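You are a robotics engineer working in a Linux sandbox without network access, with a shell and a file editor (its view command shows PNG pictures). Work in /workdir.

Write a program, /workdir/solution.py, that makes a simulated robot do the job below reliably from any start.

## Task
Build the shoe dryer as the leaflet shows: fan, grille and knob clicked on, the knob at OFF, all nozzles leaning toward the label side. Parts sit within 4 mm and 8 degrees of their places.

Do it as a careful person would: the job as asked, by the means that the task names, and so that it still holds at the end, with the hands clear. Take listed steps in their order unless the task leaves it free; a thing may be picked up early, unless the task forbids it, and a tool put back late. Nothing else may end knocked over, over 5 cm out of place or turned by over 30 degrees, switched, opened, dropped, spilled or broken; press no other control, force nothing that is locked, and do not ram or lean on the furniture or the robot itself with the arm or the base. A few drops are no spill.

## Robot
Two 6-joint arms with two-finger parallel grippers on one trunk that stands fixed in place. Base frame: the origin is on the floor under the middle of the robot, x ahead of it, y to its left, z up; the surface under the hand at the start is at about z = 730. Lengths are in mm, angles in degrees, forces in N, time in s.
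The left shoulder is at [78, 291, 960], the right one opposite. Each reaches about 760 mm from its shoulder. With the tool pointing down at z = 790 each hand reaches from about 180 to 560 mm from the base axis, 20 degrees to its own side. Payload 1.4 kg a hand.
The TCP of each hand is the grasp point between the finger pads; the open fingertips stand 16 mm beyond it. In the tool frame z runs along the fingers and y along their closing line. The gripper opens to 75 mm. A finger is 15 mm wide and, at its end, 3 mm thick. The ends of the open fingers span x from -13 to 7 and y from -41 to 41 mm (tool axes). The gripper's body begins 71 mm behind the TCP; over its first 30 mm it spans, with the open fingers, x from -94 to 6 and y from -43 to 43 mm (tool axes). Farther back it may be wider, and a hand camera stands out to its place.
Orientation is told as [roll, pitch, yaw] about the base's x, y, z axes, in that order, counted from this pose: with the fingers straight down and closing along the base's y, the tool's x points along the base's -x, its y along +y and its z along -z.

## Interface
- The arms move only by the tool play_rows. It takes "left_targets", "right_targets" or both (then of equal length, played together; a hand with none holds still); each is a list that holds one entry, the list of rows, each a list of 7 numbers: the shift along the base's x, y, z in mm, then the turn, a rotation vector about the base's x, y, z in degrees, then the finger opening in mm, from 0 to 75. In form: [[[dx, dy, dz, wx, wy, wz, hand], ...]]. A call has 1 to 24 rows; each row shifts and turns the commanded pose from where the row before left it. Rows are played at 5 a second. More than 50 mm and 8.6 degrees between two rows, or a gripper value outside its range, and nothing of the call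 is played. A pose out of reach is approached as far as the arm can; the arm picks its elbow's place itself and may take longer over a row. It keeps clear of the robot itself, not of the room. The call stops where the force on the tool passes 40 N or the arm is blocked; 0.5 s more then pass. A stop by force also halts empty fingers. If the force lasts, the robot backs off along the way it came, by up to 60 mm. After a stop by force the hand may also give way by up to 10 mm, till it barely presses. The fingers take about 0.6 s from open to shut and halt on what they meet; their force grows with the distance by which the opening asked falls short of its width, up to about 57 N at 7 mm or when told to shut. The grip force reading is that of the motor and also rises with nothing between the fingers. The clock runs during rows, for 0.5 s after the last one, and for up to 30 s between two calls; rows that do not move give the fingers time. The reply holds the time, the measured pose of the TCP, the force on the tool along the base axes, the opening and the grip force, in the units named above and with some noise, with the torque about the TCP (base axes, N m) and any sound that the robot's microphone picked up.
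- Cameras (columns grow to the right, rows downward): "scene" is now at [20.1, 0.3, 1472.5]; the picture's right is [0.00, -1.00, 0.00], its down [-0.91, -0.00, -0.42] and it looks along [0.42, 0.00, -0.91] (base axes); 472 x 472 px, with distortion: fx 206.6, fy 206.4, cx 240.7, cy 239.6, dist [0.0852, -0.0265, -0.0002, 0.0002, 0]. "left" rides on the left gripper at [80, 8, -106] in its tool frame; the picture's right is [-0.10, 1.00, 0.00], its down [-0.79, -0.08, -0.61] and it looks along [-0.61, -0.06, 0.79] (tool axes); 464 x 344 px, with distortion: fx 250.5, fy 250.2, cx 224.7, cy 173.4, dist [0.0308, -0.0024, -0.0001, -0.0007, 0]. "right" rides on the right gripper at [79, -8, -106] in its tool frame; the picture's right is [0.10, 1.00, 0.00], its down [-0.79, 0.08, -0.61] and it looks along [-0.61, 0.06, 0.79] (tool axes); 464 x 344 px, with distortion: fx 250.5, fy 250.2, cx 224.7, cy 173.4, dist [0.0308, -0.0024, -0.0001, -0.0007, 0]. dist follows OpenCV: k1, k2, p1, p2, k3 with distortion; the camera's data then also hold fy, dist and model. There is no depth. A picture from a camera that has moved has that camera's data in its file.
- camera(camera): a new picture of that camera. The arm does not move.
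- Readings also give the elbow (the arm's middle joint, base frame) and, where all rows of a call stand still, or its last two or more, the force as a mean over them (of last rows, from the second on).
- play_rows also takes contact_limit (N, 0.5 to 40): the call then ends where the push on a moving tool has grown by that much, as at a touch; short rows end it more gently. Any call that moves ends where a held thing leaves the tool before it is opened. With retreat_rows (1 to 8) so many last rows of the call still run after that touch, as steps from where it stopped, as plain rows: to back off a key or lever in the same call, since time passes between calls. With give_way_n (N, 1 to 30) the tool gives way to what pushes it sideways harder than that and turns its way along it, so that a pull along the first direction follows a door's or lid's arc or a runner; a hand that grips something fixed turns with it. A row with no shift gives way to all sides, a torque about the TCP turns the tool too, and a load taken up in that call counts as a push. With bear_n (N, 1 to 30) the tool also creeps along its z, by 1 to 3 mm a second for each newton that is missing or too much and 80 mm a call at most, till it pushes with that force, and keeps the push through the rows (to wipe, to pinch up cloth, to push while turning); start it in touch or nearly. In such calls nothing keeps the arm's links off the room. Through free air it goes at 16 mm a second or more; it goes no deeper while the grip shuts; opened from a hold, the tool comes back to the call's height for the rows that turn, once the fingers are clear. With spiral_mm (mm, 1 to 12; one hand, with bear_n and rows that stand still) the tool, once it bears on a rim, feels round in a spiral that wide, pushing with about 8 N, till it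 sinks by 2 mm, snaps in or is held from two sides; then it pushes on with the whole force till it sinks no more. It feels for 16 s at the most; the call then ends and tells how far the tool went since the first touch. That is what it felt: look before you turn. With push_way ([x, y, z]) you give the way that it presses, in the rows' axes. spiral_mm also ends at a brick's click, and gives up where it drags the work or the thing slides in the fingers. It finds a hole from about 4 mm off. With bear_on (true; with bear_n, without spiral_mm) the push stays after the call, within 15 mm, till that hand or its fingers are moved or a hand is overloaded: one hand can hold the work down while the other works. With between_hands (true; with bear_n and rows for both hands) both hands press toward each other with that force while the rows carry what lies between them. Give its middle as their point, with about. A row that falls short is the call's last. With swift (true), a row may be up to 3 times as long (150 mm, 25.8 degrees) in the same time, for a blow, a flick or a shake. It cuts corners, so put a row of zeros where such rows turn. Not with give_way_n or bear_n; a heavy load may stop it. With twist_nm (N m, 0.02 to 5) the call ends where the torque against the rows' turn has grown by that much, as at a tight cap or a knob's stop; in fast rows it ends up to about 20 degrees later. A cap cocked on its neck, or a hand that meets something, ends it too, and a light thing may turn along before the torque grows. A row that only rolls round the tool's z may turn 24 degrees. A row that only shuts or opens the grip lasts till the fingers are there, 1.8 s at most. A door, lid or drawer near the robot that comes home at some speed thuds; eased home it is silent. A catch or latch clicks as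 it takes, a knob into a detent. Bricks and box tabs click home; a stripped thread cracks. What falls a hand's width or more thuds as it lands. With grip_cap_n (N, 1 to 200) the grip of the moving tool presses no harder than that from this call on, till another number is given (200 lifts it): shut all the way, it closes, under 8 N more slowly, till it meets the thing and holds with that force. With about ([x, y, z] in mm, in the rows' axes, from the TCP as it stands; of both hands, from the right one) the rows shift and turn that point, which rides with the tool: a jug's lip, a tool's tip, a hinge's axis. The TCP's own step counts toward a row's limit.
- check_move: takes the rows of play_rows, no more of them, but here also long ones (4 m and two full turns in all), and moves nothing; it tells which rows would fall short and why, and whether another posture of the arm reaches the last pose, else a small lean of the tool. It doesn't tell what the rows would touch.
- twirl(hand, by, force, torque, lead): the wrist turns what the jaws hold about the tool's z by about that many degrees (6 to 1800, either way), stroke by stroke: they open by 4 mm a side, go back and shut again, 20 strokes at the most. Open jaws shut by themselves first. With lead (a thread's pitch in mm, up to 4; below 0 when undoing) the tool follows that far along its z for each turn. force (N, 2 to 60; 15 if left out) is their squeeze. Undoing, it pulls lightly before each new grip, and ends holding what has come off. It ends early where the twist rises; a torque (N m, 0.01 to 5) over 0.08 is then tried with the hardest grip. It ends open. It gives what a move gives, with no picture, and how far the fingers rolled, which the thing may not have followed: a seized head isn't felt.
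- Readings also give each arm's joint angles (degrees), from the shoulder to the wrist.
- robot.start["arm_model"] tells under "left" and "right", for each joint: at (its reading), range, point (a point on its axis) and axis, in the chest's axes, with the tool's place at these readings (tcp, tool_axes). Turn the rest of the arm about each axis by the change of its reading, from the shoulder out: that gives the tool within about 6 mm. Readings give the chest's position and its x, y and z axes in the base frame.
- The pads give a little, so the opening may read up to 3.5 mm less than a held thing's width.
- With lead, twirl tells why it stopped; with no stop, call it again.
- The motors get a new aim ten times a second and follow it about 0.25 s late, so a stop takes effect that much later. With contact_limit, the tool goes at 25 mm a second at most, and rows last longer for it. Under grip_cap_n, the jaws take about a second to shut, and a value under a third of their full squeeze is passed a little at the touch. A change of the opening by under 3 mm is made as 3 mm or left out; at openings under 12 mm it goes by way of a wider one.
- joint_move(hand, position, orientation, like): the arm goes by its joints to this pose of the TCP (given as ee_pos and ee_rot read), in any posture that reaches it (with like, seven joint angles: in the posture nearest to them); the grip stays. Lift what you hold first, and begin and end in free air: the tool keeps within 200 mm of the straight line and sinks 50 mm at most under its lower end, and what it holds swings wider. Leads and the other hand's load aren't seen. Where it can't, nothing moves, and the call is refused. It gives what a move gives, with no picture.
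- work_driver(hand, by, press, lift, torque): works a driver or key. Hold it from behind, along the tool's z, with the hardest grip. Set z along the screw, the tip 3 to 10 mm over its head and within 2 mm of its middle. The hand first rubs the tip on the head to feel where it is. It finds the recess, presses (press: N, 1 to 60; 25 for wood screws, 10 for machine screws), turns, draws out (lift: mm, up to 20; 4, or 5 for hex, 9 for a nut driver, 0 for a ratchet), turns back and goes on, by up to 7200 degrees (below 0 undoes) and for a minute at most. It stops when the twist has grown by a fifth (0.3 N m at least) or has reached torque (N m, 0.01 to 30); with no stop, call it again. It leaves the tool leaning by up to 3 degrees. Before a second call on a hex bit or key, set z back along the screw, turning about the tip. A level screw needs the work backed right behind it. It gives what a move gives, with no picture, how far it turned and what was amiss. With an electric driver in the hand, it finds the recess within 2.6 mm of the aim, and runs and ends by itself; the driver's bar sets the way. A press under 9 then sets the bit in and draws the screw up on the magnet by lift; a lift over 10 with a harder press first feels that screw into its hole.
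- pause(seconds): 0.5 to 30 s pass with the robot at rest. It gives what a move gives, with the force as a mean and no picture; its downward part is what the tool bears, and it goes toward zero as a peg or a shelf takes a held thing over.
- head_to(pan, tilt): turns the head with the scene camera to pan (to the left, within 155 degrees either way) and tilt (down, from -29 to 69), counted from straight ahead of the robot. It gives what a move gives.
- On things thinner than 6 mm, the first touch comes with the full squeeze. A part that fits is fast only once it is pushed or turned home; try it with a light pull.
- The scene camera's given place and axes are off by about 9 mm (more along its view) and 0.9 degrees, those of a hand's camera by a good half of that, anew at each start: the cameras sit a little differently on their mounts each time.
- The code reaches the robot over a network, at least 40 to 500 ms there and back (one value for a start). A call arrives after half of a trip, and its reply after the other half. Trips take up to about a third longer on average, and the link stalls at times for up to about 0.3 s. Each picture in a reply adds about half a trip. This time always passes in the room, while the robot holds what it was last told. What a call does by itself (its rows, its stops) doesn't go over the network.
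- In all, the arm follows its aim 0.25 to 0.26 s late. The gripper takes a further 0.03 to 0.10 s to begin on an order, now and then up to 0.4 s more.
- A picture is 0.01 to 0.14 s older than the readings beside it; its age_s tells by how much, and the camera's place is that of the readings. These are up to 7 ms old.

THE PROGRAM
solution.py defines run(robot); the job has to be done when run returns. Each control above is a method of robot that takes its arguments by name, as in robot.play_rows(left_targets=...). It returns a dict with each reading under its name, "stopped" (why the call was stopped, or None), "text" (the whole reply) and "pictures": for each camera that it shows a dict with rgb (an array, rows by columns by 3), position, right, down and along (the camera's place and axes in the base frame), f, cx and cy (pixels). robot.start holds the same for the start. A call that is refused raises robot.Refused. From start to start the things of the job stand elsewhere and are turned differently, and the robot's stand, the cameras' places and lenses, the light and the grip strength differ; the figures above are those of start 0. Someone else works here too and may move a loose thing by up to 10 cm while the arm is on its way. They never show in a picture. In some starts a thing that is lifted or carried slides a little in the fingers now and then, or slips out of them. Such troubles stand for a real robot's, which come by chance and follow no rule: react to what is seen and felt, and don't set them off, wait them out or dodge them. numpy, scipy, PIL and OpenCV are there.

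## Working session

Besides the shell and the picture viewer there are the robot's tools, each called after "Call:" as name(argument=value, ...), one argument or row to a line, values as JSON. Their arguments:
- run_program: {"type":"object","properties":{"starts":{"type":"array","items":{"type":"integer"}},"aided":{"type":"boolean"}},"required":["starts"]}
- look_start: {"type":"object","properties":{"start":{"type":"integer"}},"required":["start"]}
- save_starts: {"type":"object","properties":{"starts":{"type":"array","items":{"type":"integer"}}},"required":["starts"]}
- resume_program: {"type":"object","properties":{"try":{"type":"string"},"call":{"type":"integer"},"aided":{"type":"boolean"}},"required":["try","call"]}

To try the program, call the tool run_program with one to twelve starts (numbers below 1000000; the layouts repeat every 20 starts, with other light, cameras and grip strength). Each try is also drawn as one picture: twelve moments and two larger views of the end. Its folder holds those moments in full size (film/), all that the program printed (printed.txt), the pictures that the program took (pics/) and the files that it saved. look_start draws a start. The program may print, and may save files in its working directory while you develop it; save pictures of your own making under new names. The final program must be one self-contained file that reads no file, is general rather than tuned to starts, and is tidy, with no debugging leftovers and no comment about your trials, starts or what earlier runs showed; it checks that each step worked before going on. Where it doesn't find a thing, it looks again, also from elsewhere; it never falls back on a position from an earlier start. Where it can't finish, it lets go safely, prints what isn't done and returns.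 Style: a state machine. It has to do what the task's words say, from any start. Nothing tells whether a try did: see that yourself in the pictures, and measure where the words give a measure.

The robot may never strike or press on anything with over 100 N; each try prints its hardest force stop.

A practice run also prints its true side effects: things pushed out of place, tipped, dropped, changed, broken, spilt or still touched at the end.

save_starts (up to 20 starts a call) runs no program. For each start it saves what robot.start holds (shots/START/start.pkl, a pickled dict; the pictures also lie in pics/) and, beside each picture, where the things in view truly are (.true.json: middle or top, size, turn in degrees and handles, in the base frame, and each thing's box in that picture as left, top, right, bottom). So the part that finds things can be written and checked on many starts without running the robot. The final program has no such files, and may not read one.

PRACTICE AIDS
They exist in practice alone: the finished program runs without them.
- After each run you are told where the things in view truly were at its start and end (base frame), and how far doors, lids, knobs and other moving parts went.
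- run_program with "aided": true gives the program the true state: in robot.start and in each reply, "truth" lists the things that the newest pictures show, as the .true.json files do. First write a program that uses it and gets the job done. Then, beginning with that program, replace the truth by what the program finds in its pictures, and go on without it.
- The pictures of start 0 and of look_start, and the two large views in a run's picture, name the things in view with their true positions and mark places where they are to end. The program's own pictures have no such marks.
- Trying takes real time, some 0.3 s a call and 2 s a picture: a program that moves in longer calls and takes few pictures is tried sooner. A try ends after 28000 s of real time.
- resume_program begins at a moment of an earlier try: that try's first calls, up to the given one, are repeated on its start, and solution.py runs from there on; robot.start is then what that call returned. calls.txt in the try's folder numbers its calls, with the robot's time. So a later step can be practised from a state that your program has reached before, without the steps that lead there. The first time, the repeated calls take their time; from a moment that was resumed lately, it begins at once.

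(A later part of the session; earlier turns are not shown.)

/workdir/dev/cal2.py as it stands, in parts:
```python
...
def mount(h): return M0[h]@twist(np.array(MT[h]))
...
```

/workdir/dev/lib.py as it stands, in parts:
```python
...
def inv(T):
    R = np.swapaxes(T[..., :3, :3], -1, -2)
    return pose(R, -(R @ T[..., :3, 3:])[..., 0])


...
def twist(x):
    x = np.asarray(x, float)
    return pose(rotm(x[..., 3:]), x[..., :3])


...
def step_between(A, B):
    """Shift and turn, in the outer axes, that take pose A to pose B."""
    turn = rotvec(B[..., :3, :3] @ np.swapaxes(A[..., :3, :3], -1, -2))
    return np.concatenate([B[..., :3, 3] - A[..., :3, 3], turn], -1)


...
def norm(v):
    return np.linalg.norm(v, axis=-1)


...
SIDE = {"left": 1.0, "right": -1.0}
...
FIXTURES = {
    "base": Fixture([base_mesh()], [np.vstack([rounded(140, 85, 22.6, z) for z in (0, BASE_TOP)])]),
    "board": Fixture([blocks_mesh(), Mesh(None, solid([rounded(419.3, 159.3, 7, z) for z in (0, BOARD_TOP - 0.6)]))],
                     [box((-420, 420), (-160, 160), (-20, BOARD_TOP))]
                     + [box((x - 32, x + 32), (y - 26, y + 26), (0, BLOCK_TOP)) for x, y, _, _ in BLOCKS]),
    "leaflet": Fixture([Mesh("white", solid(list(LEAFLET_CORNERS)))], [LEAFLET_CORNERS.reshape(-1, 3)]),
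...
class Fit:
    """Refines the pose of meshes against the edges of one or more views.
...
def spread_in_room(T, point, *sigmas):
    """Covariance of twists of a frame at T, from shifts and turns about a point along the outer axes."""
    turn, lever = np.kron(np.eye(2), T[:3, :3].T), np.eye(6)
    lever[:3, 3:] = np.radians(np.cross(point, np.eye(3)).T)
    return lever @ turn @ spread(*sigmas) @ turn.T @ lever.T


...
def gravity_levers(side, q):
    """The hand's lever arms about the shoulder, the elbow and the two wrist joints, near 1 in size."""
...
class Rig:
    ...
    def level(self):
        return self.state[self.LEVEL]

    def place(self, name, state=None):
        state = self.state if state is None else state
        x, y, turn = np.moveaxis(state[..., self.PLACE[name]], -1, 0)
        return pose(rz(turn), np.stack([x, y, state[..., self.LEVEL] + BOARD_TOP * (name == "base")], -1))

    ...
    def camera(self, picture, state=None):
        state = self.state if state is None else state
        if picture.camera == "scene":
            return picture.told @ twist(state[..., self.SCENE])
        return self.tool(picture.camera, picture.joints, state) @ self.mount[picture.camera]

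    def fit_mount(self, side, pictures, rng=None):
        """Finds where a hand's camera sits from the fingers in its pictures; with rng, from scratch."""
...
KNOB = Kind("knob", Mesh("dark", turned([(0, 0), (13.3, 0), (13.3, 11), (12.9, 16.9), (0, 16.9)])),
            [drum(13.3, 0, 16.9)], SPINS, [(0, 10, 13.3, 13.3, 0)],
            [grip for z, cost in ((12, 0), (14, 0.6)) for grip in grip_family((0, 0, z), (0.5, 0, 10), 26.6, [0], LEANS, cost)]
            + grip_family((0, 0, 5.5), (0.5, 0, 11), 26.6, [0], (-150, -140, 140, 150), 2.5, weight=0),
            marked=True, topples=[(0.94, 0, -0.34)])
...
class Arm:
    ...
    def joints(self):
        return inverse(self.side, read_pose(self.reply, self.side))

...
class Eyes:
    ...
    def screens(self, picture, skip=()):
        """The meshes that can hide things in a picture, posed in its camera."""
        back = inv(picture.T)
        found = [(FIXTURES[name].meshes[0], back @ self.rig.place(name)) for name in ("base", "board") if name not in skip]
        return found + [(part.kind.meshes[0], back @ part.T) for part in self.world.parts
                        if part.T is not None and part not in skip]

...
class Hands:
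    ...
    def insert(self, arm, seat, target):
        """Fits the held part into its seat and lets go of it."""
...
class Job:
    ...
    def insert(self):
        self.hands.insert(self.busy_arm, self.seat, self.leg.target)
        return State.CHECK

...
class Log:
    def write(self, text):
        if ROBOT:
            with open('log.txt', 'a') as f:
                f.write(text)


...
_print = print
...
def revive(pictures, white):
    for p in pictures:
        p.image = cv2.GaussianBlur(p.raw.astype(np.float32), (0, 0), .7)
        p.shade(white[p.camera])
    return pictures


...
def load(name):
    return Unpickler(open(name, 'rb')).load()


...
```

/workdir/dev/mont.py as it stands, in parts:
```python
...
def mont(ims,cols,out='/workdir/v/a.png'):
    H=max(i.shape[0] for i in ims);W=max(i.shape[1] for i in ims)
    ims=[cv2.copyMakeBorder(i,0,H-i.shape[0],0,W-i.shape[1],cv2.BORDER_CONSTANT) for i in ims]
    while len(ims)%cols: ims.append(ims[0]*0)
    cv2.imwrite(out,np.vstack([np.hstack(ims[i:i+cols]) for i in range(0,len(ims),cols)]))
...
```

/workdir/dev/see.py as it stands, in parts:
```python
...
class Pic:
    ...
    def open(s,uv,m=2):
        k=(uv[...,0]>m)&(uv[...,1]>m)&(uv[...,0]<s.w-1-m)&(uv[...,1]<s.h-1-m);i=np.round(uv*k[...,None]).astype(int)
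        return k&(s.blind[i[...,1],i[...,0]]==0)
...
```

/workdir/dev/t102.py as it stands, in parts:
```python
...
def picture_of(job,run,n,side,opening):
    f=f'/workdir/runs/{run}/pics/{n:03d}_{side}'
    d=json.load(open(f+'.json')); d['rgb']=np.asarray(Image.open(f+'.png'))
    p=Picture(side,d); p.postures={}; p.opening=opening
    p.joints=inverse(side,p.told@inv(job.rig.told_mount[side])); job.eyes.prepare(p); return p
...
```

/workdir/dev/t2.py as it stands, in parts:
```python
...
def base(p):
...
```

```bash
cd /workdir && python3 - <<'E'
import cv2,sys,numpy as np
sys.path.insert(0,'dev')
from mont import mont
mont([cv2.imread('runs/060_start108/dbg_008.jpg'),cv2.imread('runs/060_start108/dbg_010.jpg')],2)
E
grep -a "base \[" runs/060_start108/log.txt | cut -c1-100 | head; for r in runs/05[567]*; do echo -n "$(basename $r): "; grep -a "base \[(True" $r/log.txt | awk -F, '{print $4}' | sort -n | head -3 | tr '\n' ' '; echo; done; sed -n 72,124p src/c_fixtures.py
```

```text
    base [(True, 'base', 229, 0.46, 5.4, 2.78)]
    base [(True, 'base', 194, 0.71, 39.06, 2.33)]
    base [(True, 'base', 224, 0.68, 5.98, 1.62)]
055_start71:  0.78  0.85  0.86 
055_start72:  0.76  0.78  0.78 
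055_start73:  0.83  0.87  0.89 
055_start75:  0.85  0.86  0.9 
055_start78:  0.79  0.89  0.9 
055_start82:  0.75  0.81  0.84 
056_start79:  0.86  0.86  0.87 
056_start81:  0.85  0.86  0.89 
056_start83:  0.83  0.86  0.88 
056_start84:  0.87  0.87  0.88 
056_start85:  0.87  0.87  0.89 
056_start86:  0.87  0.88  0.88 
056_start87:  0.86  0.86  0.88 
056_start93:  0.87  0.87  0.89 
057_start64:  0.76  0.82  0.89 
057_start88:  0.64  0.66  0.71 
057_start89:  0.82  0.89  0.9 
057_start90:  0.78  0.85  0.9 
057_start91:  0.79  0.8  0.83 
057_start92:  0.78  0.85  0.89 
057_start94:  0.66  0.81  0.88 
057_start95:  0.83  0.88  0.92 
LARGE_SOCKETS = [(-55.0, 45.0), (55.0, 45.0)]
SMALL_SOCKETS = [(-108.0, -40.0), (108.0, -40.0)]
SOCKET_DEPTH = 16.0
WELL = (-32.0, -38.0)
WELL_RIM = BASE_TOP + 4.8
KNOB_SHAFT = (44.0, -42.0)


def base_mesh():
    top = rounded(137.2, 82.2, 19.7, BASE_TOP)
    wall = [rounded(140, 85, 22.6, z) for z in (8.5, BASE_TOP - 3.2)]
    floor = BASE_TOP - 20
    holes = [[oval(a - inset, b - inset, z, x, y) for inset, z in ((0, BASE_TOP), (0, floor), (2, floor), (2, floor - 0.1))]
             for a, b, places in ((22.2, 17.2, LARGE_SOCKETS), (17.2, 13.7, SMALL_SOCKETS)) for x, y in places]
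    holes.append([oval(r, r, z, *WELL) for r, z in ((25.5, BASE_TOP), (25.5, WELL_RIM), (23, WELL_RIM), (23, 20))])
    shaft = [oval(3, 3, z, *KNOB_SHAFT, count=12) for z in (BASE_TOP, BASE_TOP + 10)]
    foot = solid([rounded(140, 85, 22.6, z) for z in (8.4, 8.5)])
    return Mesh("white", loft(wall + [top]), *map(loft, holes), solid(shaft), foot, plate(top, [h[0] for h in holes]))


# The board's frame lies in the middle of its underside, on the table.
BOARD_SIZE = np.array([420.0, 160.0])
BOARD_TOP = 10.0
BLOCK_TOP = 28.0
BLOCKS = [(side * x, -35.0, a, b) for side in (-1, 1) for x, a, b in ((230.0, 13.8, 10.3), (340.0, 18.9, 13.9))]


def blocks_mesh():
    patches = []
    for x, y, a, b in BLOCKS:
        wall = [rounded(31.8, 25.8, 3, z, x, y, 3) for z in (BOARD_TOP, BLOCK_TOP)]
        hole = [oval(a * k, b * k, z, x, y, 20) for k, z in ((1, BLOCK_TOP), (1, BOARD_TOP + 1), (0, BOARD_TOP + 1))]
        patches += [solid([wall[0], wall[0] + [0, 0, 0.01]]), loft(wall), loft(hole), plate(wall[1], hole[:1])]
    return Mesh("wood", *patches)


class Fixture:
    """A thing that stays where it is: its meshes for fitting and its solids for keeping clear."""

    def __init__(self, meshes, pieces):
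        self.meshes, self.hulls = meshes, [Hull(piece) for piece in pieces]


LEAFLET_SECTION = np.array([(0.0, 0.0), (134.0, 265.0), (193.0, 0.0)])
LEAFLET_CORNERS = np.array([[(x, y, z) for x, z in LEAFLET_SECTION] for y in (-210, 210)], float)
HOLES = [oval(26, 26, BASE_TOP + 2, *at) for at in (WELL, *LARGE_SOCKETS, *SMALL_SOCKETS)]
FIXTURES = {
    "base": Fixture([base_mesh()], [np.vstack([rounded(140, 85, 22.6, z) for z in (0, BASE_TOP)])]),
    "board": Fixture([blocks_mesh(), Mesh(None, solid([rounded(419.3, 159.3, 7, z) for z in (0, BOARD_TOP - 0.6)]))],
                     [box((-420, 420), (-160, 160), (-20, BOARD_TOP))]
                     + [box((x - 32, x + 32), (y - 26, y + 26), (0, BLOCK_TOP)) for x, y, _, _ in BLOCKS]),
    "leaflet": Fixture([Mesh("white", solid(list(LEAFLET_CORNERS)))], [LEAFLET_CORNERS.reshape(-1, 3)]),
}
```

View /workdir/v/a.png

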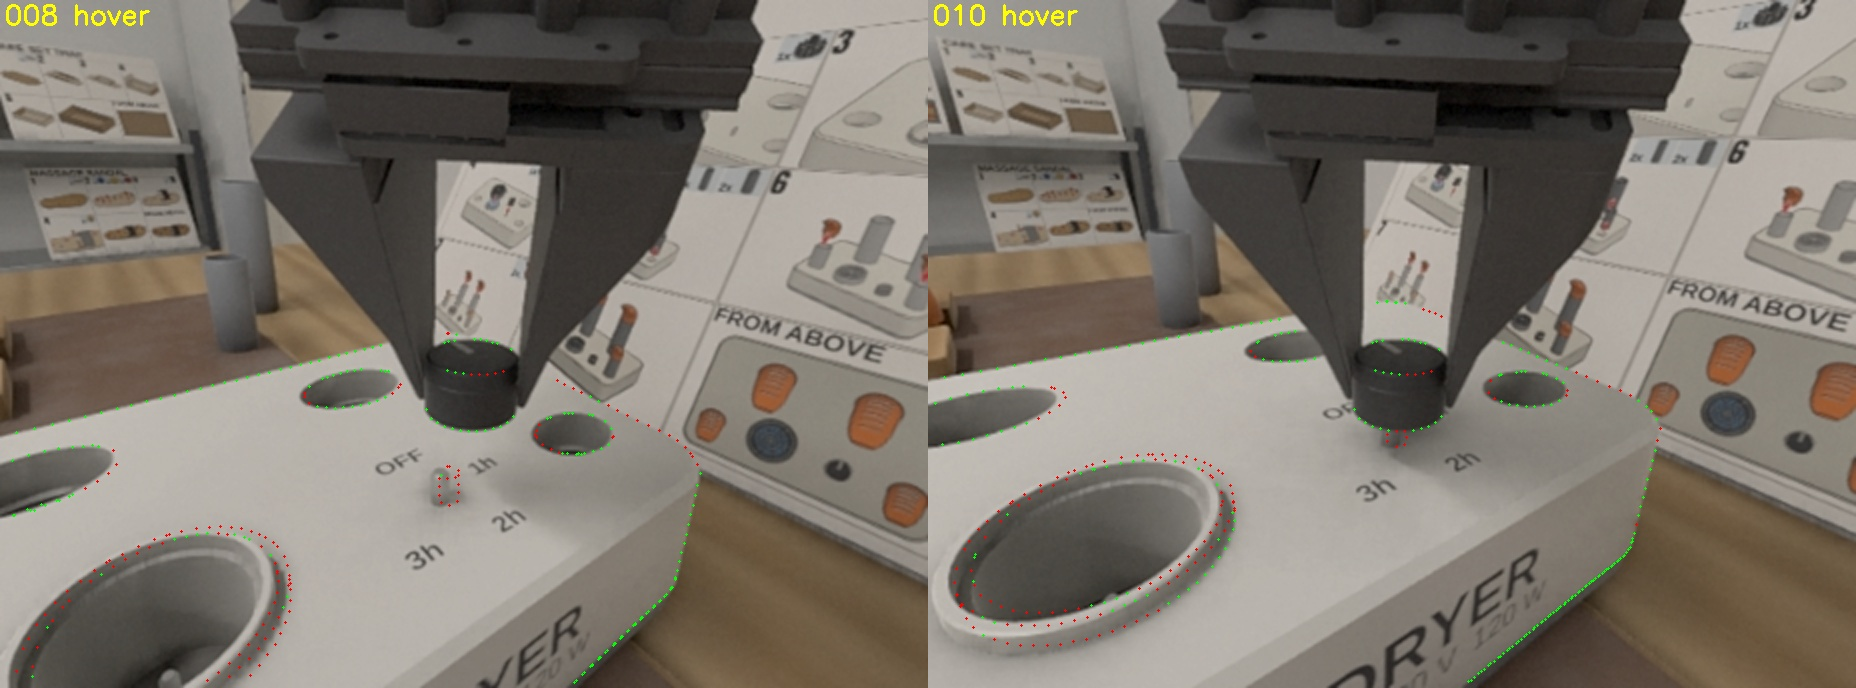

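```bash
cd /workdir/dev && export OMP_NUM_THREADS=1 OPENBLAS_NUM_THREADS=1 && cat > t106.py <<'E'
from t102 import *
rng=np.random.default_rng(0)
for run in sys.argv[1:]:
    fs=sorted(glob.glob(f'/workdir/runs/{run}/state*.pkl'),key=lambda f:int(re.findall(r'state(\d+)',f)[0]))
    done=set()
    for f in fs:
        job=load(f); n0=int(re.findall(r'state(\d+)',f)[0])
        if job.state.name!='INSERT' or job.part.kind is not KNOB: continue
        arm=job.busy_arm; side=arm.side; hold=arm.held; seat=job.seat; C=inv(job.rig.mount[side])@hold.T
        ns=sorted(int(os.path.basename(f).split('_')[0]) for f in glob.glob(f'/workdir/runs/{run}/pics/*_{side}.png'))
        k=0
        for n in [n for n in ns if n0<n<n0+110 and n not in done]:
            p=picture_of(job,run,n,side,hold.width); base=job.rig.place('base')
            if norm((p.T@C)[:3,3]-(base@seat.T)[:3,3])>50: continue
            done.add(n); k+=1
            if k>3: break
            views=[(p,inv(p.T),[(KNOB.meshes[0],C),*job.eyes.screens(p,['base','board'])],0.01)]
            doubt=spread_in_room(base,seat.T[:3,3],2,2,2,.7,.7,.7); M=FIXTURES['base'].meshes
            t=time.time(); fit=Fit(views,M,base,doubt); t=time.time()-t
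            more=[Fit(views,M,s,doubt,prior=base) for s in base@twist(rng.multivariate_normal(np.zeros(6),doubt,14))]
            wide=Fit(views,M,base,doubt,(14,10,8,6,4,3,2,2))
            best=max(more,key=lambda f:f.quality)
            d=lambda f:step_between(base@seat.T,f.T@seat.T).round(1)
            lib._print(run,n,round(t,2),'first',round(fit.quality,2),d(fit),'best',round(best.quality,2),d(best),sum(m.quality>best.quality-.04 for m in more),'wide',round(wide.quality,2),d(wide))
E
python3 t106.py 060_start108 060_start88 060_start48 057_start88 055_start72 057_start89 2>&1 | cut -c1-220
```

```text
060_start108 311 0.05 first 0.06 [-0.3 -0.1  0.9  0.2 -0.4  0.1] best 0.52 [-2.6  4.2  3.3  0.1 -0.7  0.4] 6 wide 0.53 [-2.5  4.6  3.   0.  -0.8  0.2]
060_start108 312 0.05 first 0.1 [-0.5  0.   1.4  0.3 -0.4  0.2] best 0.51 [-2.8  4.3  3.1  0.  -0.8  0.2] 2 wide 0.53 [-2.4  4.6  2.8  0.  -0.8  0.1]
060_start108 364 0.07 first 0.46 [-1.3  1.7  1.   0.1 -0.6  0.6] best 0.57 [-3.2  2.3  1.5 -0.4 -0.9 -0.1] 2 wide 0.52 [-2.5  2.   1.8 -0.5 -0.6  0.2]
060_start108 377 0.06 first 0.52 [-1.5  0.2  0.6 -0.2 -0.6 -0.9] best 0.57 [-3.4 -0.3  1.3 -0.4 -0.7 -0.5] 3 wide 0.54 [-2.9  0.1  0.9 -0.3 -0.8 -0.8]
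060_start108 381 0.05 first 0.51 [-1.3  0.1  0.  -0.2 -0.5 -0.8] best 0.56 [-3.6 -0.4  0.8 -0.3 -0.7 -0.5] 3 wide 0.53 [-3.  -0.1  0.4 -0.2 -0.7 -0.8]
060_start108 414 0.05 first 0.43 [-1.   0.6  0.2 -0.  -0.4 -0.1] best 0.67 [-5.2  1.   1.4 -0.5 -1.  -1. ] 1 wide 0.51 [-3.1  0.6  1.1 -0.4 -0.4 -0.2]
060_start108 463 0.07 first 0.25 [-0.2  3.2  0.2  1.1 -1.2  0. ] best 0.47 [-0.6  5.7  1.6  0.2 -1.3 -0.7] 2 wide 0.73 [-3.9  7.   3.2  0.3 -1.5 -0.3]
060_start108 464 0.07 first 0.47 [-1.   5.5  1.2  0.2 -1.3 -0.5] best 0.52 [-2.9  5.5  1.2  0.5 -1.6 -0.6] 2 wide 0.74 [-4.   6.8  2.7  0.3 -1.4 -0.4]
060_start108 518 0.04 first 0.4 [-1.3  1.4 -0.   0.1 -0.2  0.7] best 0.51 [-3.5  1.8  0.9 -0.6 -0.4 -0. ] 3 wide 0.51 [-3.5  1.8  0.9 -0.6 -0.4 -0. ]
060_start108 573 0.05 first 0.52 [-0.7  5.3  1.2  0.2 -1.3 -0.6] best 0.53 [-1.   5.7  1.6  0.1 -1.2 -0.6] 8 wide 0.72 [-3.6  6.2  2.6  0.3 -1.5 -0.4]
060_start108 574 0.07 first 0.53 [-0.7  5.3  1.2  0.2 -1.2 -0.6] best 0.54 [-0.9  5.6  1.5  0.1 -1.2 -0.6] 7 wide 0.73 [-3.6  6.2  2.6  0.3 -1.5 -0.4]
060_start108 627 0.05 first 0.03 [-0.8  1.7 -0.2  0.1  0.1  0. ] best 0.4 [-0.1  6.  -1.3  0.2 -0.1 -0.5] 3 wide 0.98 [-7.2  6.7  1.5  1.1 -1.2 -0.3]
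060_start108 636 0.05 first 0.04 [-0.2  1.4  0.5  0.2  0.1 -0.3] best 0.57 [-3.   3.9 -2.4  0.8  0.6 -0.6] 1 wide 0.98 [-6.6  5.4  1.9  1.  -1.3 -0.3]
060_start108 641 0.04 first 0.05 [-0.1  1.2 -0.1 -0.1 -0.  -0.2] best 0.7 [-3.8  4.3 -1.9  0.3  0.7 -0.8] 1 wide 0.98 [-7.1  5.1  1.9  1.1 -1.3 -0.3]
060_start108 643 0.05 first 0.05 [-0.3  0.9 -0.4 -0.   0.  -0.1] best 0.71 [-3.6  4.1 -1.3  0.4  0.5 -0.8] 4 wide 0.98 [-6.7  4.8  2.3  1.1 -1.3 -0.3]
060_start88 248 0.07 first 0.65 [ 1.1  1.1  0.8 -0.1 -0.   0.1] best 0.65 [ 1.1  1.1  0.8 -0.1 -0.   0.1] 7 wide 0.65 [ 1.1  1.1  0.9 -0.1 -0.   0.1]
060_start88 256 0.06 first 0.7 [ 1.2  0.1  1.4 -0.1 -0.  -0.1] best 0.73 [ 1.1  0.   1.5 -0.1 -0.  -0.1] 6 wide 0.71 [ 1.3  0.1  1.5 -0.1  0.  -0.1]
060_start88 259 0.05 first 0.69 [ 1.4 -0.9  1.  -0.1 -0.  -0.2] best 0.73 [ 1.3 -0.9  1.1 -0.1 -0.  -0.2] 6 wide 0.69 [ 1.4 -0.9  1.  -0.1 -0.  -0.2]
060_start48 247 0.05 first 0.7 [ 0.7  1.   1.5 -0.2 -0.   0. ] best 0.75 [ 0.5  1.   1.4 -0.1 -0.1 -0. ] 3 wide 0.66 [ 0.8  1.   1.4 -0.1  0.   0.1]
060_start48 253 0.06 first 0.84 [ 0.3  0.2  1.6 -0.   0.  -0.1] best 0.83 [ 0.3  0.2  1.5 -0.  -0.  -0.1] 2 wide 0.67 [ 0.6  0.3  1.6 -0.1  0.1 -0. ]
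060_start48 276 0.06 first 0.64 [ 0.   0.5  1.  -0.2  0.   0. ] best 0.72 [-0.2  0.4  1.1 -0.1 -0.  -0.1] 1 wide 0.64 [ 0.   0.5  1.  -0.2  0.   0. ]
057_start88 560 0.06 first 0.62 [ 1.2 -0.9  0.1  0.3 -0.1  0. ] best 0.64 [ 1.  -0.9  0.2  0.3 -0.2 -0. ] 4 wide 0.58 [ 1.4 -0.9  0.1  0.3 -0.   0.1]
057_start88 566 0.05 first 0.62 [ 1.   0.6  0.4  0.2 -0.   0.2] best 0.63 [ 1.1  0.6  0.3  0.2 -0.   0.2] 5 wide 0.6 [ 1.   0.6  0.4  0.2 -0.   0.2]
057_start88 572 0.06 first 0.55 [0.5 1.1 0.4 0.1 0.1 0.4] best 0.61 [-0.3  2.7  0.6 -0.3 -0.1 -0.7] 3 wide 0.6 [ 0.5  1.7  0.2  0.2 -0.   0.4]
055_start72 443 0.05 first 0.74 [ 1.   1.  -0.3 -0.1  0.1 -0.1] best 0.74 [ 1.   1.1 -0.3 -0.1  0.1 -0.1] 14 wide 0.74 [ 1.   0.8 -0.4 -0.1  0.1  0. ]
055_start72 450 0.05 first 0.79 [ 0.4  0.1 -0.2 -0.   0.1 -0.1] best 0.8 [-0.3  0.1 -0.5 -0.2 -0.1  0.6] 14 wide 0.78 [ 0.3  0.1 -0.2 -0.   0.1 -0.1]
055_start72 452 0.04 first 0.79 [-0.2 -0.6 -0.3 -0.   0.1 -0.2] best 0.81 [-0.6 -1.  -0.7 -0.2 -0.1  0.6] 13 wide 0.79 [-0.2 -0.6 -0.3 -0.   0.  -0.1]
057_start89 359 0.04 first 0.81 [ 1.7 -1.7  0.3 -0.1  0.1 -0.2] best 0.81 [ 1.7 -1.7  0.4 -0.1  0.1 -0.3] 14 wide 0.81 [ 1.7 -1.7  0.4 -0.2  0.1 -0.3]
057_start89 366 0.05 first 0.78 [ 1.2 -0.9  0.2 -0.1  0.  -0.2] best 0.79 [ 1.2 -0.9  0.2 -0.1  0.  -0.2] 14 wide 0.78 [ 1.2 -0.9  0.2 -0.1  0.  -0.2]
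057_start89 368 0.06 first 0.77 [ 1.4 -0.7  0.2 -0.1  0.  -0.1] best 0.77 [ 1.4 -0.7  0.2 -0.1  0.  -0.1] 13 wide 0.77 [ 1.4 -0.7  0.2 -0.1  0.  -0.1]
```

```bash
cd /workdir && sed -n 1,133p src/e_rig.py; sed -n 1,17p runs/060_start108/log.txt | cut -c1-260
```

```text
# ---------------------------------------------------------------- calibration

TABLE_LEVEL = 730.0
MIDDLE_POSTURE = np.array([0.0, 30.0, 80.0, 70.0, 0.0, 0.0])
WANDER = np.array([0.08, 0.08, 0.12, 0.17, 0.17, 0.17])


def gravity_levers(side, q):
    """The hand's lever arms about the shoulder, the elbow and the two wrist joints, near 1 in size."""
    T, places, swing_axis = arm_chain(side, q)
    middle = T[..., :3, 3] - T[..., :3, :3] @ [40, 0, 100]
    axes = [rz(q[..., 0])[..., 1]] * 3 + [swing_axis]
    return np.stack([-np.cross(axis, middle - place)[..., 2] / scale
                     for axis, place, scale in zip(axes, places, (400, 300, 100, 70))], -1)


class Rig:
    """A Kalman filter for the arms' errors, the scene camera's error and the fixtures' places.

    Each arm has joint offsets, sag gains, play in the wrist, a twist of its root, a twist of its
    hand, and further joint offsets that wander with the posture.
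    """

    SIZE = 76
    ARM = {"left": slice(0, 30), "right": slice(30, 60)}
    SCENE = slice(60, 66)
    LEVEL = 66
    PLACE = {"base": slice(67, 70), "board": slice(70, 73), "leaflet": slice(73, 76)}
    ARM_GUESS = np.r_[np.zeros(6), 0.5, 0, 0.4, 0.2, 0.12, 0.12, 0, 0, 0, 0, -0.8, 0, np.zeros(12)]
    ARM_DOUBT = np.r_[0.7, 0.7, 0.9, 2.5, 2.5, 2.5, 0.3, 0.4, 0.4, 0.4, 0.1, 0.1,
                      4, 3, 4, 0.35, 0.6, 0.1, 1, 1, 1, 0.2, 0.2, 0.1, WANDER]
    PLACE_DOUBT = np.array([14.0, 14.0, 3.0])

    def __init__(self, start):
        self.state = np.r_[self.ARM_GUESS, self.ARM_GUESS, np.zeros(6), TABLE_LEVEL, np.tile([3000.0, 0, 0], 3)]
        self.doubt = spread(*self.ARM_DOUBT, *self.ARM_DOUBT, 5, 5, 10, 0.6, 0.6, 0.6, 1.5, *np.tile(self.PLACE_DOUBT, 3))
        self.last_joints = {side: np.full(6, 1e3) for side in SIDE}
        self.told_mount = {side: inv(read_pose(start, side)) @ Picture(side, start["pictures"][side]).told for side in SIDE}
        self.mount = dict(self.told_mount)

    def put(self, name, place):
        """Sets a fixture's x, y and heading anew, with the doubt of a rough search."""
        where = self.PLACE[name]
        self.state[where] = place
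        self.doubt[where, :] = self.doubt[:, where] = 0
        self.doubt[where, where] = spread(*self.PLACE_DOUBT)

    def loosen(self, name, shift):
        """Allows for a fixture having been nudged by about so many mm."""
        where = self.PLACE[name]
        self.doubt[where, where] += spread(shift, shift, shift / 2.5)

    @property
    def level(self):
        return self.state[self.LEVEL]

    def place(self, name, state=None):
        state = self.state if state is None else state
        x, y, turn = np.moveaxis(state[..., self.PLACE[name]], -1, 0)
        return pose(rz(turn), np.stack([x, y, state[..., self.LEVEL] + BOARD_TOP * (name == "base")], -1))

    def _memory(self, side, q):
        return np.exp(-norm((q - self.last_joints[side]) * [1, 1, 1, 0.5, 0.4, 0.3]) / 25)

    def _ends(self, side, arm):
        """The twists before and after the chain of joints. In a middle posture the offsets hardly shift the tool."""
        shift = forward(side, MIDDLE_POSTURE + arm[..., :6])[..., :3, 3] - forward(side, MIDDLE_POSTURE)[:3, 3]
        root = pose(p=arm_root(side))
        return shifted(root @ twist(arm[..., 12:18]) @ inv(root), -shift), twist(arm[..., 18:24])

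    def _give(self, side, q, arm):
        """The joints' errors that depend on the posture."""
        levers = gravity_levers(side, q + arm[..., :6])
        give = arm[..., 24:] * self._memory(side, q)[..., None]
        give[..., 1:5] += arm[..., 6:10] * levers
        give[..., 3:5] += arm[..., 10:12] * np.tanh(8 * levers[..., 2:])
        return give

    def tool(self, side, q, state=None):
        """The tool's true pose at these joint readings."""
        arm = (self.state if state is None else state)[..., self.ARM[side]]
        root, hand = self._ends(side, arm)
        return root @ forward(side, q + arm[..., :6] + self._give(side, q, arm)) @ hand

    def aim(self, side, T, rough=False):
        """The joint readings at which the tool truly has the pose T."""
        arm = self.state[self.ARM[side]]
        root, hand = self._ends(side, arm)
        q = inverse(side, inv(root) @ T @ inv(hand)) - arm[:6]
        return q if rough else q - self._give(side, q - self._give(side, q, arm), arm)

    def reach(self, side, T):
        """Rough joint readings for tool poses, and the degrees left to a limit, as read or truly."""
        q = self.aim(side, T, rough=True)
        return q, np.minimum(joint_room(q), joint_room(q + self.state[self.ARM[side]][:6]))

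    def links(self, side, q):
        """Spheres round the arm's links at these joint readings."""
        arm = self.state[self.ARM[side]]
        centres, radii = arm_beads(side, q + arm[:6])
        return move(self._ends(side, arm)[0], centres), radii

    def camera(self, picture, state=None):
        state = self.state if state is None else state
        if picture.camera == "scene":
            return picture.told @ twist(state[..., self.SCENE])
        return self.tool(picture.camera, picture.joints, state) @ self.mount[picture.camera]

    def fit_mount(self, side, pictures, rng=None):
        """Finds where a hand's camera sits from the fingers in its pictures; with rng, from scratch."""
        opening = round(float(np.median([picture.opening for picture in pictures])), 1)
        fingers, bare = [finger_mesh(opening)], [copy.copy(picture) for picture in pictures]
        for picture in bare:
            picture.blind = np.zeros_like(picture.blind)
        told, doubt = inv(self.told_mount[side]), spread(6, 4, 7, 0.4, 0.4, 0.4)
        start = search_pose(bare[0], fingers, told, doubt, rng) if rng else inv(self.mount[side])
        fit = Fit([(picture, np.eye(4), (), 0.03) for picture in bare], fingers, start, doubt,
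                  (6, 4, 3, 2), told, select=finger_outline(opening))
        if fit.quality > 0.5:
            self.mount[side] = inv(fit.T)
        return fit.quality > 0.5

    def drift(self, picture):
        """Lets the wandering offsets fade as the arm has moved to this picture's posture."""
        if picture.camera in SIDE:
            where = slice(self.ARM[picture.camera].stop - 6, self.ARM[picture.camera].stop)
            kept = min(self._memory(picture.camera, picture.joints), 0.97)
            self.state[where] *= kept
            self.doubt[where, :] *= kept
            self.doubt[:, where] *= kept
            self.doubt[where, where] += (1 - kept ** 2) * spread(*WANDER)
            self.last_joints[picture.camera] = picture.joints

0 CALIBRATE 0.0 MB 146 171
65 FIND 104.0 MB 273 273
  targets [[650, -290, 742], [375, -210, 752], [625, 180, 752], [455, 360, 752], [680, 295, 742], [350, -385, 752], [520, -130, 812], [330, -95, 742], [470, -175, 752], [415, -295, 752], [465, 230, 752], [410, 140, 752], [495, -390, 752], [340, 95, 752]]
    long tube [0.79] [681. 298. 796.]
    long tube [0.56, 0.11, 0.15, 0.08] [ 357. -377.  805.]
    short tube [0.68, 0.58, 0.29, 0.07] [626. 182. 778.]
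    short tube [0.55, 0.3, 0.07, 0.3] [ 642. -283.  781.]
    grille [0.82] [ 327. -112.  746.]
    fan [0.7, 0.14, 0.13, 0.21] [455. 363. 755.]
    knob [0.71] [ 375. -208.  747.]
    line 1.24 1 [0.   3.85] -56.5
    large nozzle [0.81] [455. 251. 781.]
    large nozzle [0.43, 0.16, 0.21, 0.16] [ 485. -373.  781.]
    small nozzle [0.88] [414. 139. 772.]
    small nozzle [0.71] [ 421. -287.  772.]
    filter [0.82] [344. 103. 746.]
148 FIND 256.2 MB 263 362
```

```bash
cd /workdir/dev && export OMP_NUM_THREADS=1 OPENBLAS_NUM_THREADS=1 && grep -n "fit_mount" ../src/*.py | cut -c1-150; cat > t107.py <<'E'
from t102 import *
for run in sys.argv[1:]:
    fs=sorted(glob.glob(f'/workdir/runs/{run}/state*.pkl'),key=lambda f:int(re.findall(r'state(\d+)',f)[0]))
    for f in fs[:1]+fs[2:3]+fs[-1:]:
        job=load(f); r=job.rig
        lib._print(run,os.path.basename(f),'base',r.state[67:70].round(1),'level',r.level.round(1),'scene',r.state[60:66].round(1))
        for side in ['right']:
            a=r.state[r.ARM[side]]
            lib._print('  ',side,'mount',step_between(r.told_mount[side],r.mount[side]).round(1),'off',a[:6].round(1),'sag',a[6:12].round(2),'root',a[12:18].round(1),'hand',a[18:24].round(1))
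    job=load(fs[0])
    lib._print([ (p.camera[0],[(n[0],n[1][:2],n[2],n[3],n[4]) for n in p.notes[-2:]]) for p in job.pictures if p.camera=='right'])
E
python3 t107.py 060_start108 060_start88 2>&1 | cut -c1-900
```

```text
../src/e_rig.py:109:    def fit_mount(self, side, pictures, rng=None):
../src/i_eyes.py:248:                if not self.rig.fit_mount(side, [picture], self.rng):
060_start108 state65.pkl base [553.  -87.6  -2.3] level 730.3 scene [-4.1  4.6  0.8 -0.5 -0.6  0.1]
   right mount [ 3.2 -1.5 -4.5 -0.2 -0.1  0. ] off [ 0.4 -0.5  1.   0.1 -0.9 -1.4] sag [ 0.46 -0.01  0.12  1.57  0.28  0.36] root [ 0.2 -1.8  2.4  0.1 -0.  -0. ] hand [-2.5  0.6 -1.7  0.1 -0.5 -0. ]
060_start108 state195.pkl base [552.7 -87.7  -2.3] level 730.6 scene [-3.5  4.9  0.2 -0.5 -0.6  0. ]
   right mount [ 3.2 -1.5 -4.5 -0.2 -0.1  0. ] off [ 0.4 -0.3  1.4 -0.1 -0.3 -1.4] sag [ 0.28 -0.13  0.2   1.47  0.31  0.24] root [ 0.8 -1.2  0.6 -0.2 -0.1 -0. ] hand [-2.2  0.5 -2.2  0.2 -0.7 -0. ]
060_start108 state671.pkl base [550.7 -86.6  -2.8] level 730.6 scene [-3.4  5.6  0.1 -0.5 -0.6  0. ]
   right mount [ 3.2 -1.5 -4.5 -0.2 -0.1  0. ] off [ 0.5 -0.6  1.   0.8 -0.1 -1.4] sag [ 0.44 -0.17  0.62  1.03  0.23  0.31] root [ 1.3 -1.2  1.5 -0.4 -0.4 -0. ] hand [-1.9  0.5 -0.7  0.1 -0.7 -0. ]
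Traceback (most recent call last):
  File "/workdir/dev/t107.py", line 11, in <module>
    lib._print([ (p.camera[0],[(n[0],n[1][:2],n[2],n[3],n[4]) for n in p.notes[-2:]]) for p in job.pictures if p.camera=='right'])
                                                                       ^^^^^^^
AttributeError: 'Picture' object has no attribute 'notes'. Did you mean: 'tones'?
```

```bash
cd /workdir/dev && export OMP_NUM_THREADS=1 OPENBLAS_NUM_THREADS=1 && python3 - <<'E'
s=open('t106.py').read()
i=s.index("            more=[")
s=s[:i]+'''            d=lambda f:(round(float(f.quality),2),step_between(base@seat.T,f.T@seat.T).round(1))
            out=[]
            for k2,reaches in ((4,(14,10,8,6,4,3,2,2)),(16,(14,10,8,6,4,3,2,2)),(16,(20,14,10,8,6,4,3,2,2))):
                wide=Fit(views,M,base,k2*doubt,reaches)
                again=Fit(views,M,wide.T,doubt,(2,2),base)
                out+=[round(float(wide.quality),2),round(float(again.quality),2),'|']
            lib._print(run,n,*d(fit),*out,*d(again))
'''
open('t108.py','w').write(s)
E
python3 t108.py 060_start108 060_start88 060_start48 057_start88 055_start72 057_start89 2>&1 | cut -c1-220; cat > t107.py <<'E'
from t102 import *
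A=[]
for run in sorted(os.listdir('../runs')):
    if run[:3] not in ('050','055','056','057','060'): continue
    fs=sorted(glob.glob(f'/workdir/runs/{run}/state*.pkl'),key=lambda f:int(re.findall(r'state(\d+)',f)[0]))
    r=load(fs[-1]).rig
    for side in SIDE:
        a=r.state[r.ARM[side]]; A.append(a[:24])
        z=(a-r.ARM_GUESS)/r.ARM_DOUBT
        if abs(z[:24]).max()>2.6: lib._print(run,side,a[6:12].round(2),np.flatnonzero(abs(z[:24])>2.6))
A=np.array(A); lib._print('mean',A.mean(0).round(2)); lib._print('sd',A.std(0).round(2)); lib._print('prior',r.ARM_DOUBT[:24])
E
python3 t107.py
```

```text
060_start108 311 0.06 [-0.3 -0.1  0.9  0.2 -0.4  0.1] 0.68 0.68 | 0.69 0.68 | 0.69 0.69 | 0.69 [-3.8  4.9  3.  -0.2 -1.2 -0.6]
060_start108 312 0.1 [-0.5  0.   1.4  0.3 -0.4  0.2] 0.68 0.68 | 0.69 0.68 | 0.67 0.68 | 0.68 [-3.8  4.9  2.9 -0.2 -1.2 -0.6]
060_start108 364 0.46 [-1.3  1.7  1.   0.1 -0.6  0.6] 0.51 0.52 | 0.52 0.52 | 0.67 0.66 | 0.66 [-4.3  2.8  1.7 -0.5 -1.3 -0.8]
060_start108 377 0.52 [-1.5  0.2  0.6 -0.2 -0.6 -0.9] 0.55 0.57 | 0.68 0.7 | 0.73 0.72 | 0.72 [-5.3 -0.   1.7 -0.5 -1.1 -1.2]
060_start108 381 0.51 [-1.3  0.1  0.  -0.2 -0.5 -0.8] 0.54 0.53 | 0.56 0.54 | 0.72 0.71 | 0.71 [-5.6 -0.2  1.3 -0.5 -1.  -1.1]
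060_start108 414 0.43 [-1.   0.6  0.2 -0.  -0.4 -0.1] 0.67 0.66 | 0.67 0.66 | 0.67 0.67 | 0.67 [-5.3  1.   1.4 -0.5 -1.1 -1. ]
060_start108 463 0.25 [-0.2  3.2  0.2  1.1 -1.2  0. ] 0.74 0.74 | 0.74 0.74 | 0.75 0.74 | 0.74 [-4.   7.   3.2  0.3 -1.5 -0.4]
060_start108 464 0.47 [-1.   5.5  1.2  0.2 -1.3 -0.5] 0.74 0.74 | 0.75 0.75 | 0.75 0.74 | 0.74 [-4.1  6.8  2.7  0.3 -1.4 -0.4]
060_start108 518 0.4 [-1.3  1.4 -0.   0.1 -0.2  0.7] 0.67 0.67 | 0.67 0.68 | 0.67 0.68 | 0.68 [-5.4  2.   1.3 -0.7 -1.  -0.9]
060_start108 573 0.52 [-0.7  5.3  1.2  0.2 -1.3 -0.6] 0.72 0.73 | 0.73 0.72 | 0.73 0.72 | 0.72 [-3.7  6.2  2.7  0.3 -1.5 -0.4]
060_start108 574 0.53 [-0.7  5.3  1.2  0.2 -1.2 -0.6] 0.72 0.73 | 0.73 0.73 | 0.73 0.73 | 0.73 [-3.7  6.2  2.7  0.4 -1.5 -0.4]
060_start108 627 0.03 [-0.8  1.7 -0.2  0.1  0.1  0. ] 0.98 0.98 | 0.98 0.98 | 0.98 0.98 | 0.98 [-7.2  6.7  1.5  1.1 -1.2 -0.3]
060_start108 636 0.04 [-0.2  1.4  0.5  0.2  0.1 -0.3] 0.98 0.98 | 0.98 0.98 | 0.98 0.98 | 0.98 [-6.6  5.4  1.9  1.  -1.4 -0.3]
060_start108 641 0.05 [-0.1  1.2 -0.1 -0.1 -0.  -0.2] 0.98 0.98 | 0.98 0.98 | 0.98 0.98 | 0.98 [-7.1  5.1  1.9  1.1 -1.3 -0.3]
060_start108 643 0.05 [-0.3  0.9 -0.4 -0.   0.  -0.1] 0.98 0.98 | 0.98 0.99 | 0.98 0.99 | 0.99 [-6.6  4.8  2.3  1.1 -1.3 -0.3]
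060_start88 248 0.65 [ 1.1  1.1  0.8 -0.1 -0.   0.1] 0.65 0.64 | 0.65 0.65 | 0.65 0.65 | 0.65 [ 1.1  1.1  0.8 -0.1 -0.   0.1]
060_start88 256 0.7 [ 1.2  0.1  1.4 -0.1 -0.  -0.1] 0.7 0.71 | 0.71 0.7 | 0.71 0.71 | 0.71 [ 1.3  0.1  1.5 -0.1  0.  -0.1]
060_start88 259 0.69 [ 1.4 -0.9  1.  -0.1 -0.  -0.2] 0.69 0.7 | 0.7 0.7 | 0.69 0.7 | 0.7 [ 1.5 -0.9  1.1 -0.1 -0.  -0.1]
060_start48 247 0.7 [ 0.7  1.   1.5 -0.2 -0.   0. ] 0.67 0.66 | 0.73 0.71 | 0.74 0.72 | 0.72 [ 0.6  1.1  2.2 -0.7 -0.2  0.1]
060_start48 253 0.84 [ 0.3  0.2  1.6 -0.   0.  -0.1] 0.68 0.64 | 0.65 0.64 | 0.66 0.64 | 0.64 [ 0.6  0.3  1.5 -0.1  0.1  0. ]
060_start48 276 0.64 [ 0.   0.5  1.  -0.2  0.   0. ] 0.65 0.64 | 0.65 0.64 | 0.65 0.64 | 0.64 [ 0.   0.5  1.  -0.2  0.   0. ]
057_start88 560 0.62 [ 1.2 -0.9  0.1  0.3 -0.1  0. ] 0.58 0.58 | 0.57 0.58 | 0.57 0.57 | 0.57 [ 1.4 -0.9  0.1  0.3 -0.   0.1]
057_start88 566 0.62 [ 1.   0.6  0.4  0.2 -0.   0.2] 0.6 0.61 | 0.61 0.61 | 0.61 0.61 | 0.61 [ 1.   0.6  0.4  0.2 -0.   0.2]
057_start88 572 0.55 [0.5 1.1 0.4 0.1 0.1 0.4] 0.6 0.6 | 0.6 0.6 | 0.6 0.61 | 0.61 [ 0.6  1.7  0.2  0.2 -0.   0.4]
055_start72 443 0.74 [ 1.   1.  -0.3 -0.1  0.1 -0.1] 0.75 0.74 | 0.74 0.74 | 0.74 0.73 | 0.73 [ 1.   0.9 -0.4 -0.1  0.1 -0. ]
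055_start72 450 0.79 [ 0.4  0.1 -0.2 -0.   0.1 -0.1] 0.78 0.79 | 0.78 0.79 | 0.77 0.79 | 0.79 [ 0.2  0.2 -0.1 -0.   0.1 -0.1]
055_start72 452 0.79 [-0.2 -0.6 -0.3 -0.   0.1 -0.2] 0.8 0.79 | 0.8 0.78 | 0.79 0.78 | 0.78 [-0.2 -0.6 -0.3 -0.   0.1 -0.1]
057_start89 359 0.81 [ 1.7 -1.7  0.3 -0.1  0.1 -0.2] 0.82 0.81 | 0.82 0.81 | 0.82 0.81 | 0.81 [ 1.7 -1.7  0.4 -0.1  0.1 -0.3]
057_start89 366 0.78 [ 1.2 -0.9  0.2 -0.1  0.  -0.2] 0.78 0.79 | 0.78 0.79 | 0.78 0.79 | 0.79 [ 1.2 -0.9  0.2 -0.1  0.  -0.2]
057_start89 368 0.77 [ 1.4 -0.7  0.2 -0.1  0.  -0.1] 0.76 0.77 | 0.76 0.76 | 0.76 0.76 | 0.76 [ 1.4 -0.7  0.2 -0.1  0.  -0.1]
060_start108 right [ 0.44 -0.17  0.62  1.03  0.23  0.31] [22]
mean [-0.03 -0.29  0.4   0.02 -0.2   0.07  0.62 -0.03  0.32  0.16  0.14  0.11  1.25  0.78 -0.84  0.05 -0.87  0.01  0.04 -0.07 -1.18  0.06 -0.22  0.  ]
sd [0.43 0.3  0.31 2.65 1.53 2.14 0.12 0.12 0.1  0.18 0.03 0.04 2.7  1.18 1.36 0.2  0.24 0.01 0.8  0.74 0.56 0.1  0.11 0.01]
prior [0.7  0.7  0.9  2.5  2.5  2.5  0.3  0.4  0.4  0.4  0.1  0.1  4.   3.   4.   0.35 0.6  0.1  1.   1.   1.   0.2  0.2  0.1 ]
```

```bash
cd /workdir/dev && export OMP_NUM_THREADS=1 OPENBLAS_NUM_THREADS=1 && cat > t109.py <<'E'
from t102 import *
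for run in sys.argv[1:]:
    fs=sorted(glob.glob(f'/workdir/runs/{run}/state*.pkl'),key=lambda f:int(re.findall(r'state(\d+)',f)[0]))
    job=load(fs[0]); r=job.rig; revive(job.pictures,job.eyes.white)
    lib._print(run)
    for p in job.pictures:
        if p.camera=='right':
            m=r.mount['right']; ok=r.fit_mount('right',[p],np.random.default_rng(1)); d=step_between(r.told_mount['right'],r.mount['right']).round(1); r.mount['right']=m
            lib._print(p.joints.round(),gravity_levers('right',p.joints)[2:].round(2),[(int(n[0]),n[1][:2],n[2],n[3],round(n[4])) for n in getattr(p,'notes',[])],ok,d)
E
python3 t109.py 060_start108 060_start88 2>&1 | cut -c1-250
```

```text
060_start108
[21. 36. 70. 51.  4. 10.] [ 0.5  -0.06] [(1, 'ba', 248, 0.49, 3), (0, 'bo', 122, 0.15, 0), (1, 'ba', 254, 0.48, 16), (0, 'bo', 123, 0.18, 0)] True [ 3.2 -1.5 -4.5 -0.2 -0.1  0.1]
[16. 52. 40. 79. 14. 69.] [ 0.21 -0.17] [(1, 'ba', 333, 0.53, 32), (0, 'bo', 171, 0.4, 5), (1, 'ba', 330, 0.65, 15), (0, 'bo', 173, 0.27, 1)] True [ 3.3 -1.7 -4.5 -0.3 -0.2 -0. ]
[ 20.  42.  60.  63.   3. -81.] [ 0.35 -0.11] [(1, 'ba', 263, 0.47, 19), (0, 'bo', 107, 0.43, 3), (1, 'ba', 266, 0.56, 13), (1, 'bo', 107, 0.62, 3)] True [ 3.2 -1.2 -4.5 -0.1 -0.1  0.1]
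[ 23.   7. 109.  53.   9. -16.] [ 0.25 -0.15] [(1, 'ba', 177, 0.61, 7), (0, 'bo', 296, 0.32, 3), (1, 'ba', 173, 0.61, 5), (0, 'bo', 296, 0.3, 2)] True [ 3.3 -1.5 -4.8 -0.2 -0.2  0. ]
[-23.  26.  89.  73.  21. -39.] [-0.22 -0.36] [(1, 'ba', 51, 0.75, 12), (0, 'bo', 265, 0.21, 3), (1, 'ba', 50, 0.74, 7), (0, 'bo', 266, 0.22, 2)] True [ 3.3 -1.6 -4.5 -0.2 -0.2  0. ]
[-12.  37.  74.  72. -18.  78.] [-0.06  0.34] [(1, 'bo', 205, 0.76, 41), (1, 'bo', 199, 0.66, 3)] True [ 3.3 -1.4 -5.  -0.2 -0.1  0.1]
[ -9.  51.  41.  73. -13.   3.] [0.32 0.21] [] True [ 3.3 -1.7 -4.4 -0.3 -0.2 -0. ]
[   6.   21.   99.   25.    2. -101.] [ 0.81 -0.08] [(0, 'ba', 122, 0.44, 8), (1, 'bo', 137, 0.54, 18), (1, 'ba', 122, 0.46, 4), (1, 'bo', 137, 0.64, 18)] True [ 3.4 -1.4 -4.7 -0.2 -0.2  0.1]
[  1.   5. 109.  45.  -5.  66.] [0.49 0.13] [(1, 'ba', 93, 0.5, 2), (1, 'bo', 214, 0.47, 3), (1, 'ba', 87, 0.52, 2), (1, 'bo', 212, 0.45, 2)] True [ 3.3 -1.5 -4.5 -0.2 -0.2  0.1]
060_start88
[25. 45. 52. 67.  1. 33.] [0.37 0.02] [(1, 'ba', 271, 0.84, 2), (1, 'bo', 106, 0.49, 1), (1, 'ba', 271, 0.84, 1), (1, 'bo', 106, 0.51, 1)] True [-8.8 -0.6  9.7  0.2  0.2 -0.3]
[ 10.  39.  67.  58.  20. -45.] [ 0.36 -0.35] [(1, 'ba', 244, 0.85, 4), (1, 'ba', 243, 0.85, 2)] True [-8.8 -0.1  9.6  0.4  0.2 -0.2]
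[ 38.  41.  61.  64. -26. -54.] [0.32 0.36] [(1, 'ba', 217, 0.81, 1), (1, 'ba', 218, 0.79, 0), (1, 'bo', 75, 0.58, 2)] True [-8.7 -0.3  9.7  0.3  0.1 -0.2]
[ 25.  12. 100.  59.   7.  31.] [ 0.17 -0.09] [(1, 'ba', 200, 0.84, 1), (0, 'bo', 165, 0.43, 3), (1, 'ba', 201, 0.84, 1), (0, 'bo', 159, 0.41, 1)] True [-8.8 -0.6  9.8  0.2  0.2 -0.3]
[-16.  12. 106.  60.  13. -54.] [ 0.01 -0.27] [(0, 'ba', 32, 0.25, 26), (1, 'bo', 263, 0.67, 1), (1, 'ba', 48, 0.79, 0), (1, 'bo', 264, 0.65, 1)] True [-8.7 -0.4  9.7  0.3  0.1 -0.2]
[-35.  34.  67.  80.   7.  -8.] [-0.04 -0.13] [(1, 'bo', 181, 0.76, 2), (1, 'bo', 186, 0.75, 1)] True [-8.7 -0.3  9.7  0.3  0.1 -0.2]
[ -6.  30.  78.  49. -23.  71.] [0.51 0.38] [(1, 'bo', 202, 0.53, 3), (1, 'bo', 214, 0.54, 3)] True [-8.7 -0.5  9.7  0.3  0.1 -0.3]
[   1.   52.   42.   68.    3. -104.] [ 0.43 -0.1 ] [(1, 'ba', 52, 1.0, 1), (1, 'bo', 133, 0.56, 1), (1, 'ba', 53, 1.0, 1), (1, 'bo', 134, 0.56, 1)] True [-8.7 -0.4  9.6  0.3  0.2 -0.3]
[  5. -10. 129.  30.  -7.  82.] [0.72 0.15] [(1, 'ba', 137, 0.71, 0), (1, 'bo', 198, 0.62, 3), (1, 'ba', 137, 0.71, 0), (1, 'bo', 200, 0.6, 2)] True [-8.7 -0.5  9.6  0.2  0.1 -0.3]
```

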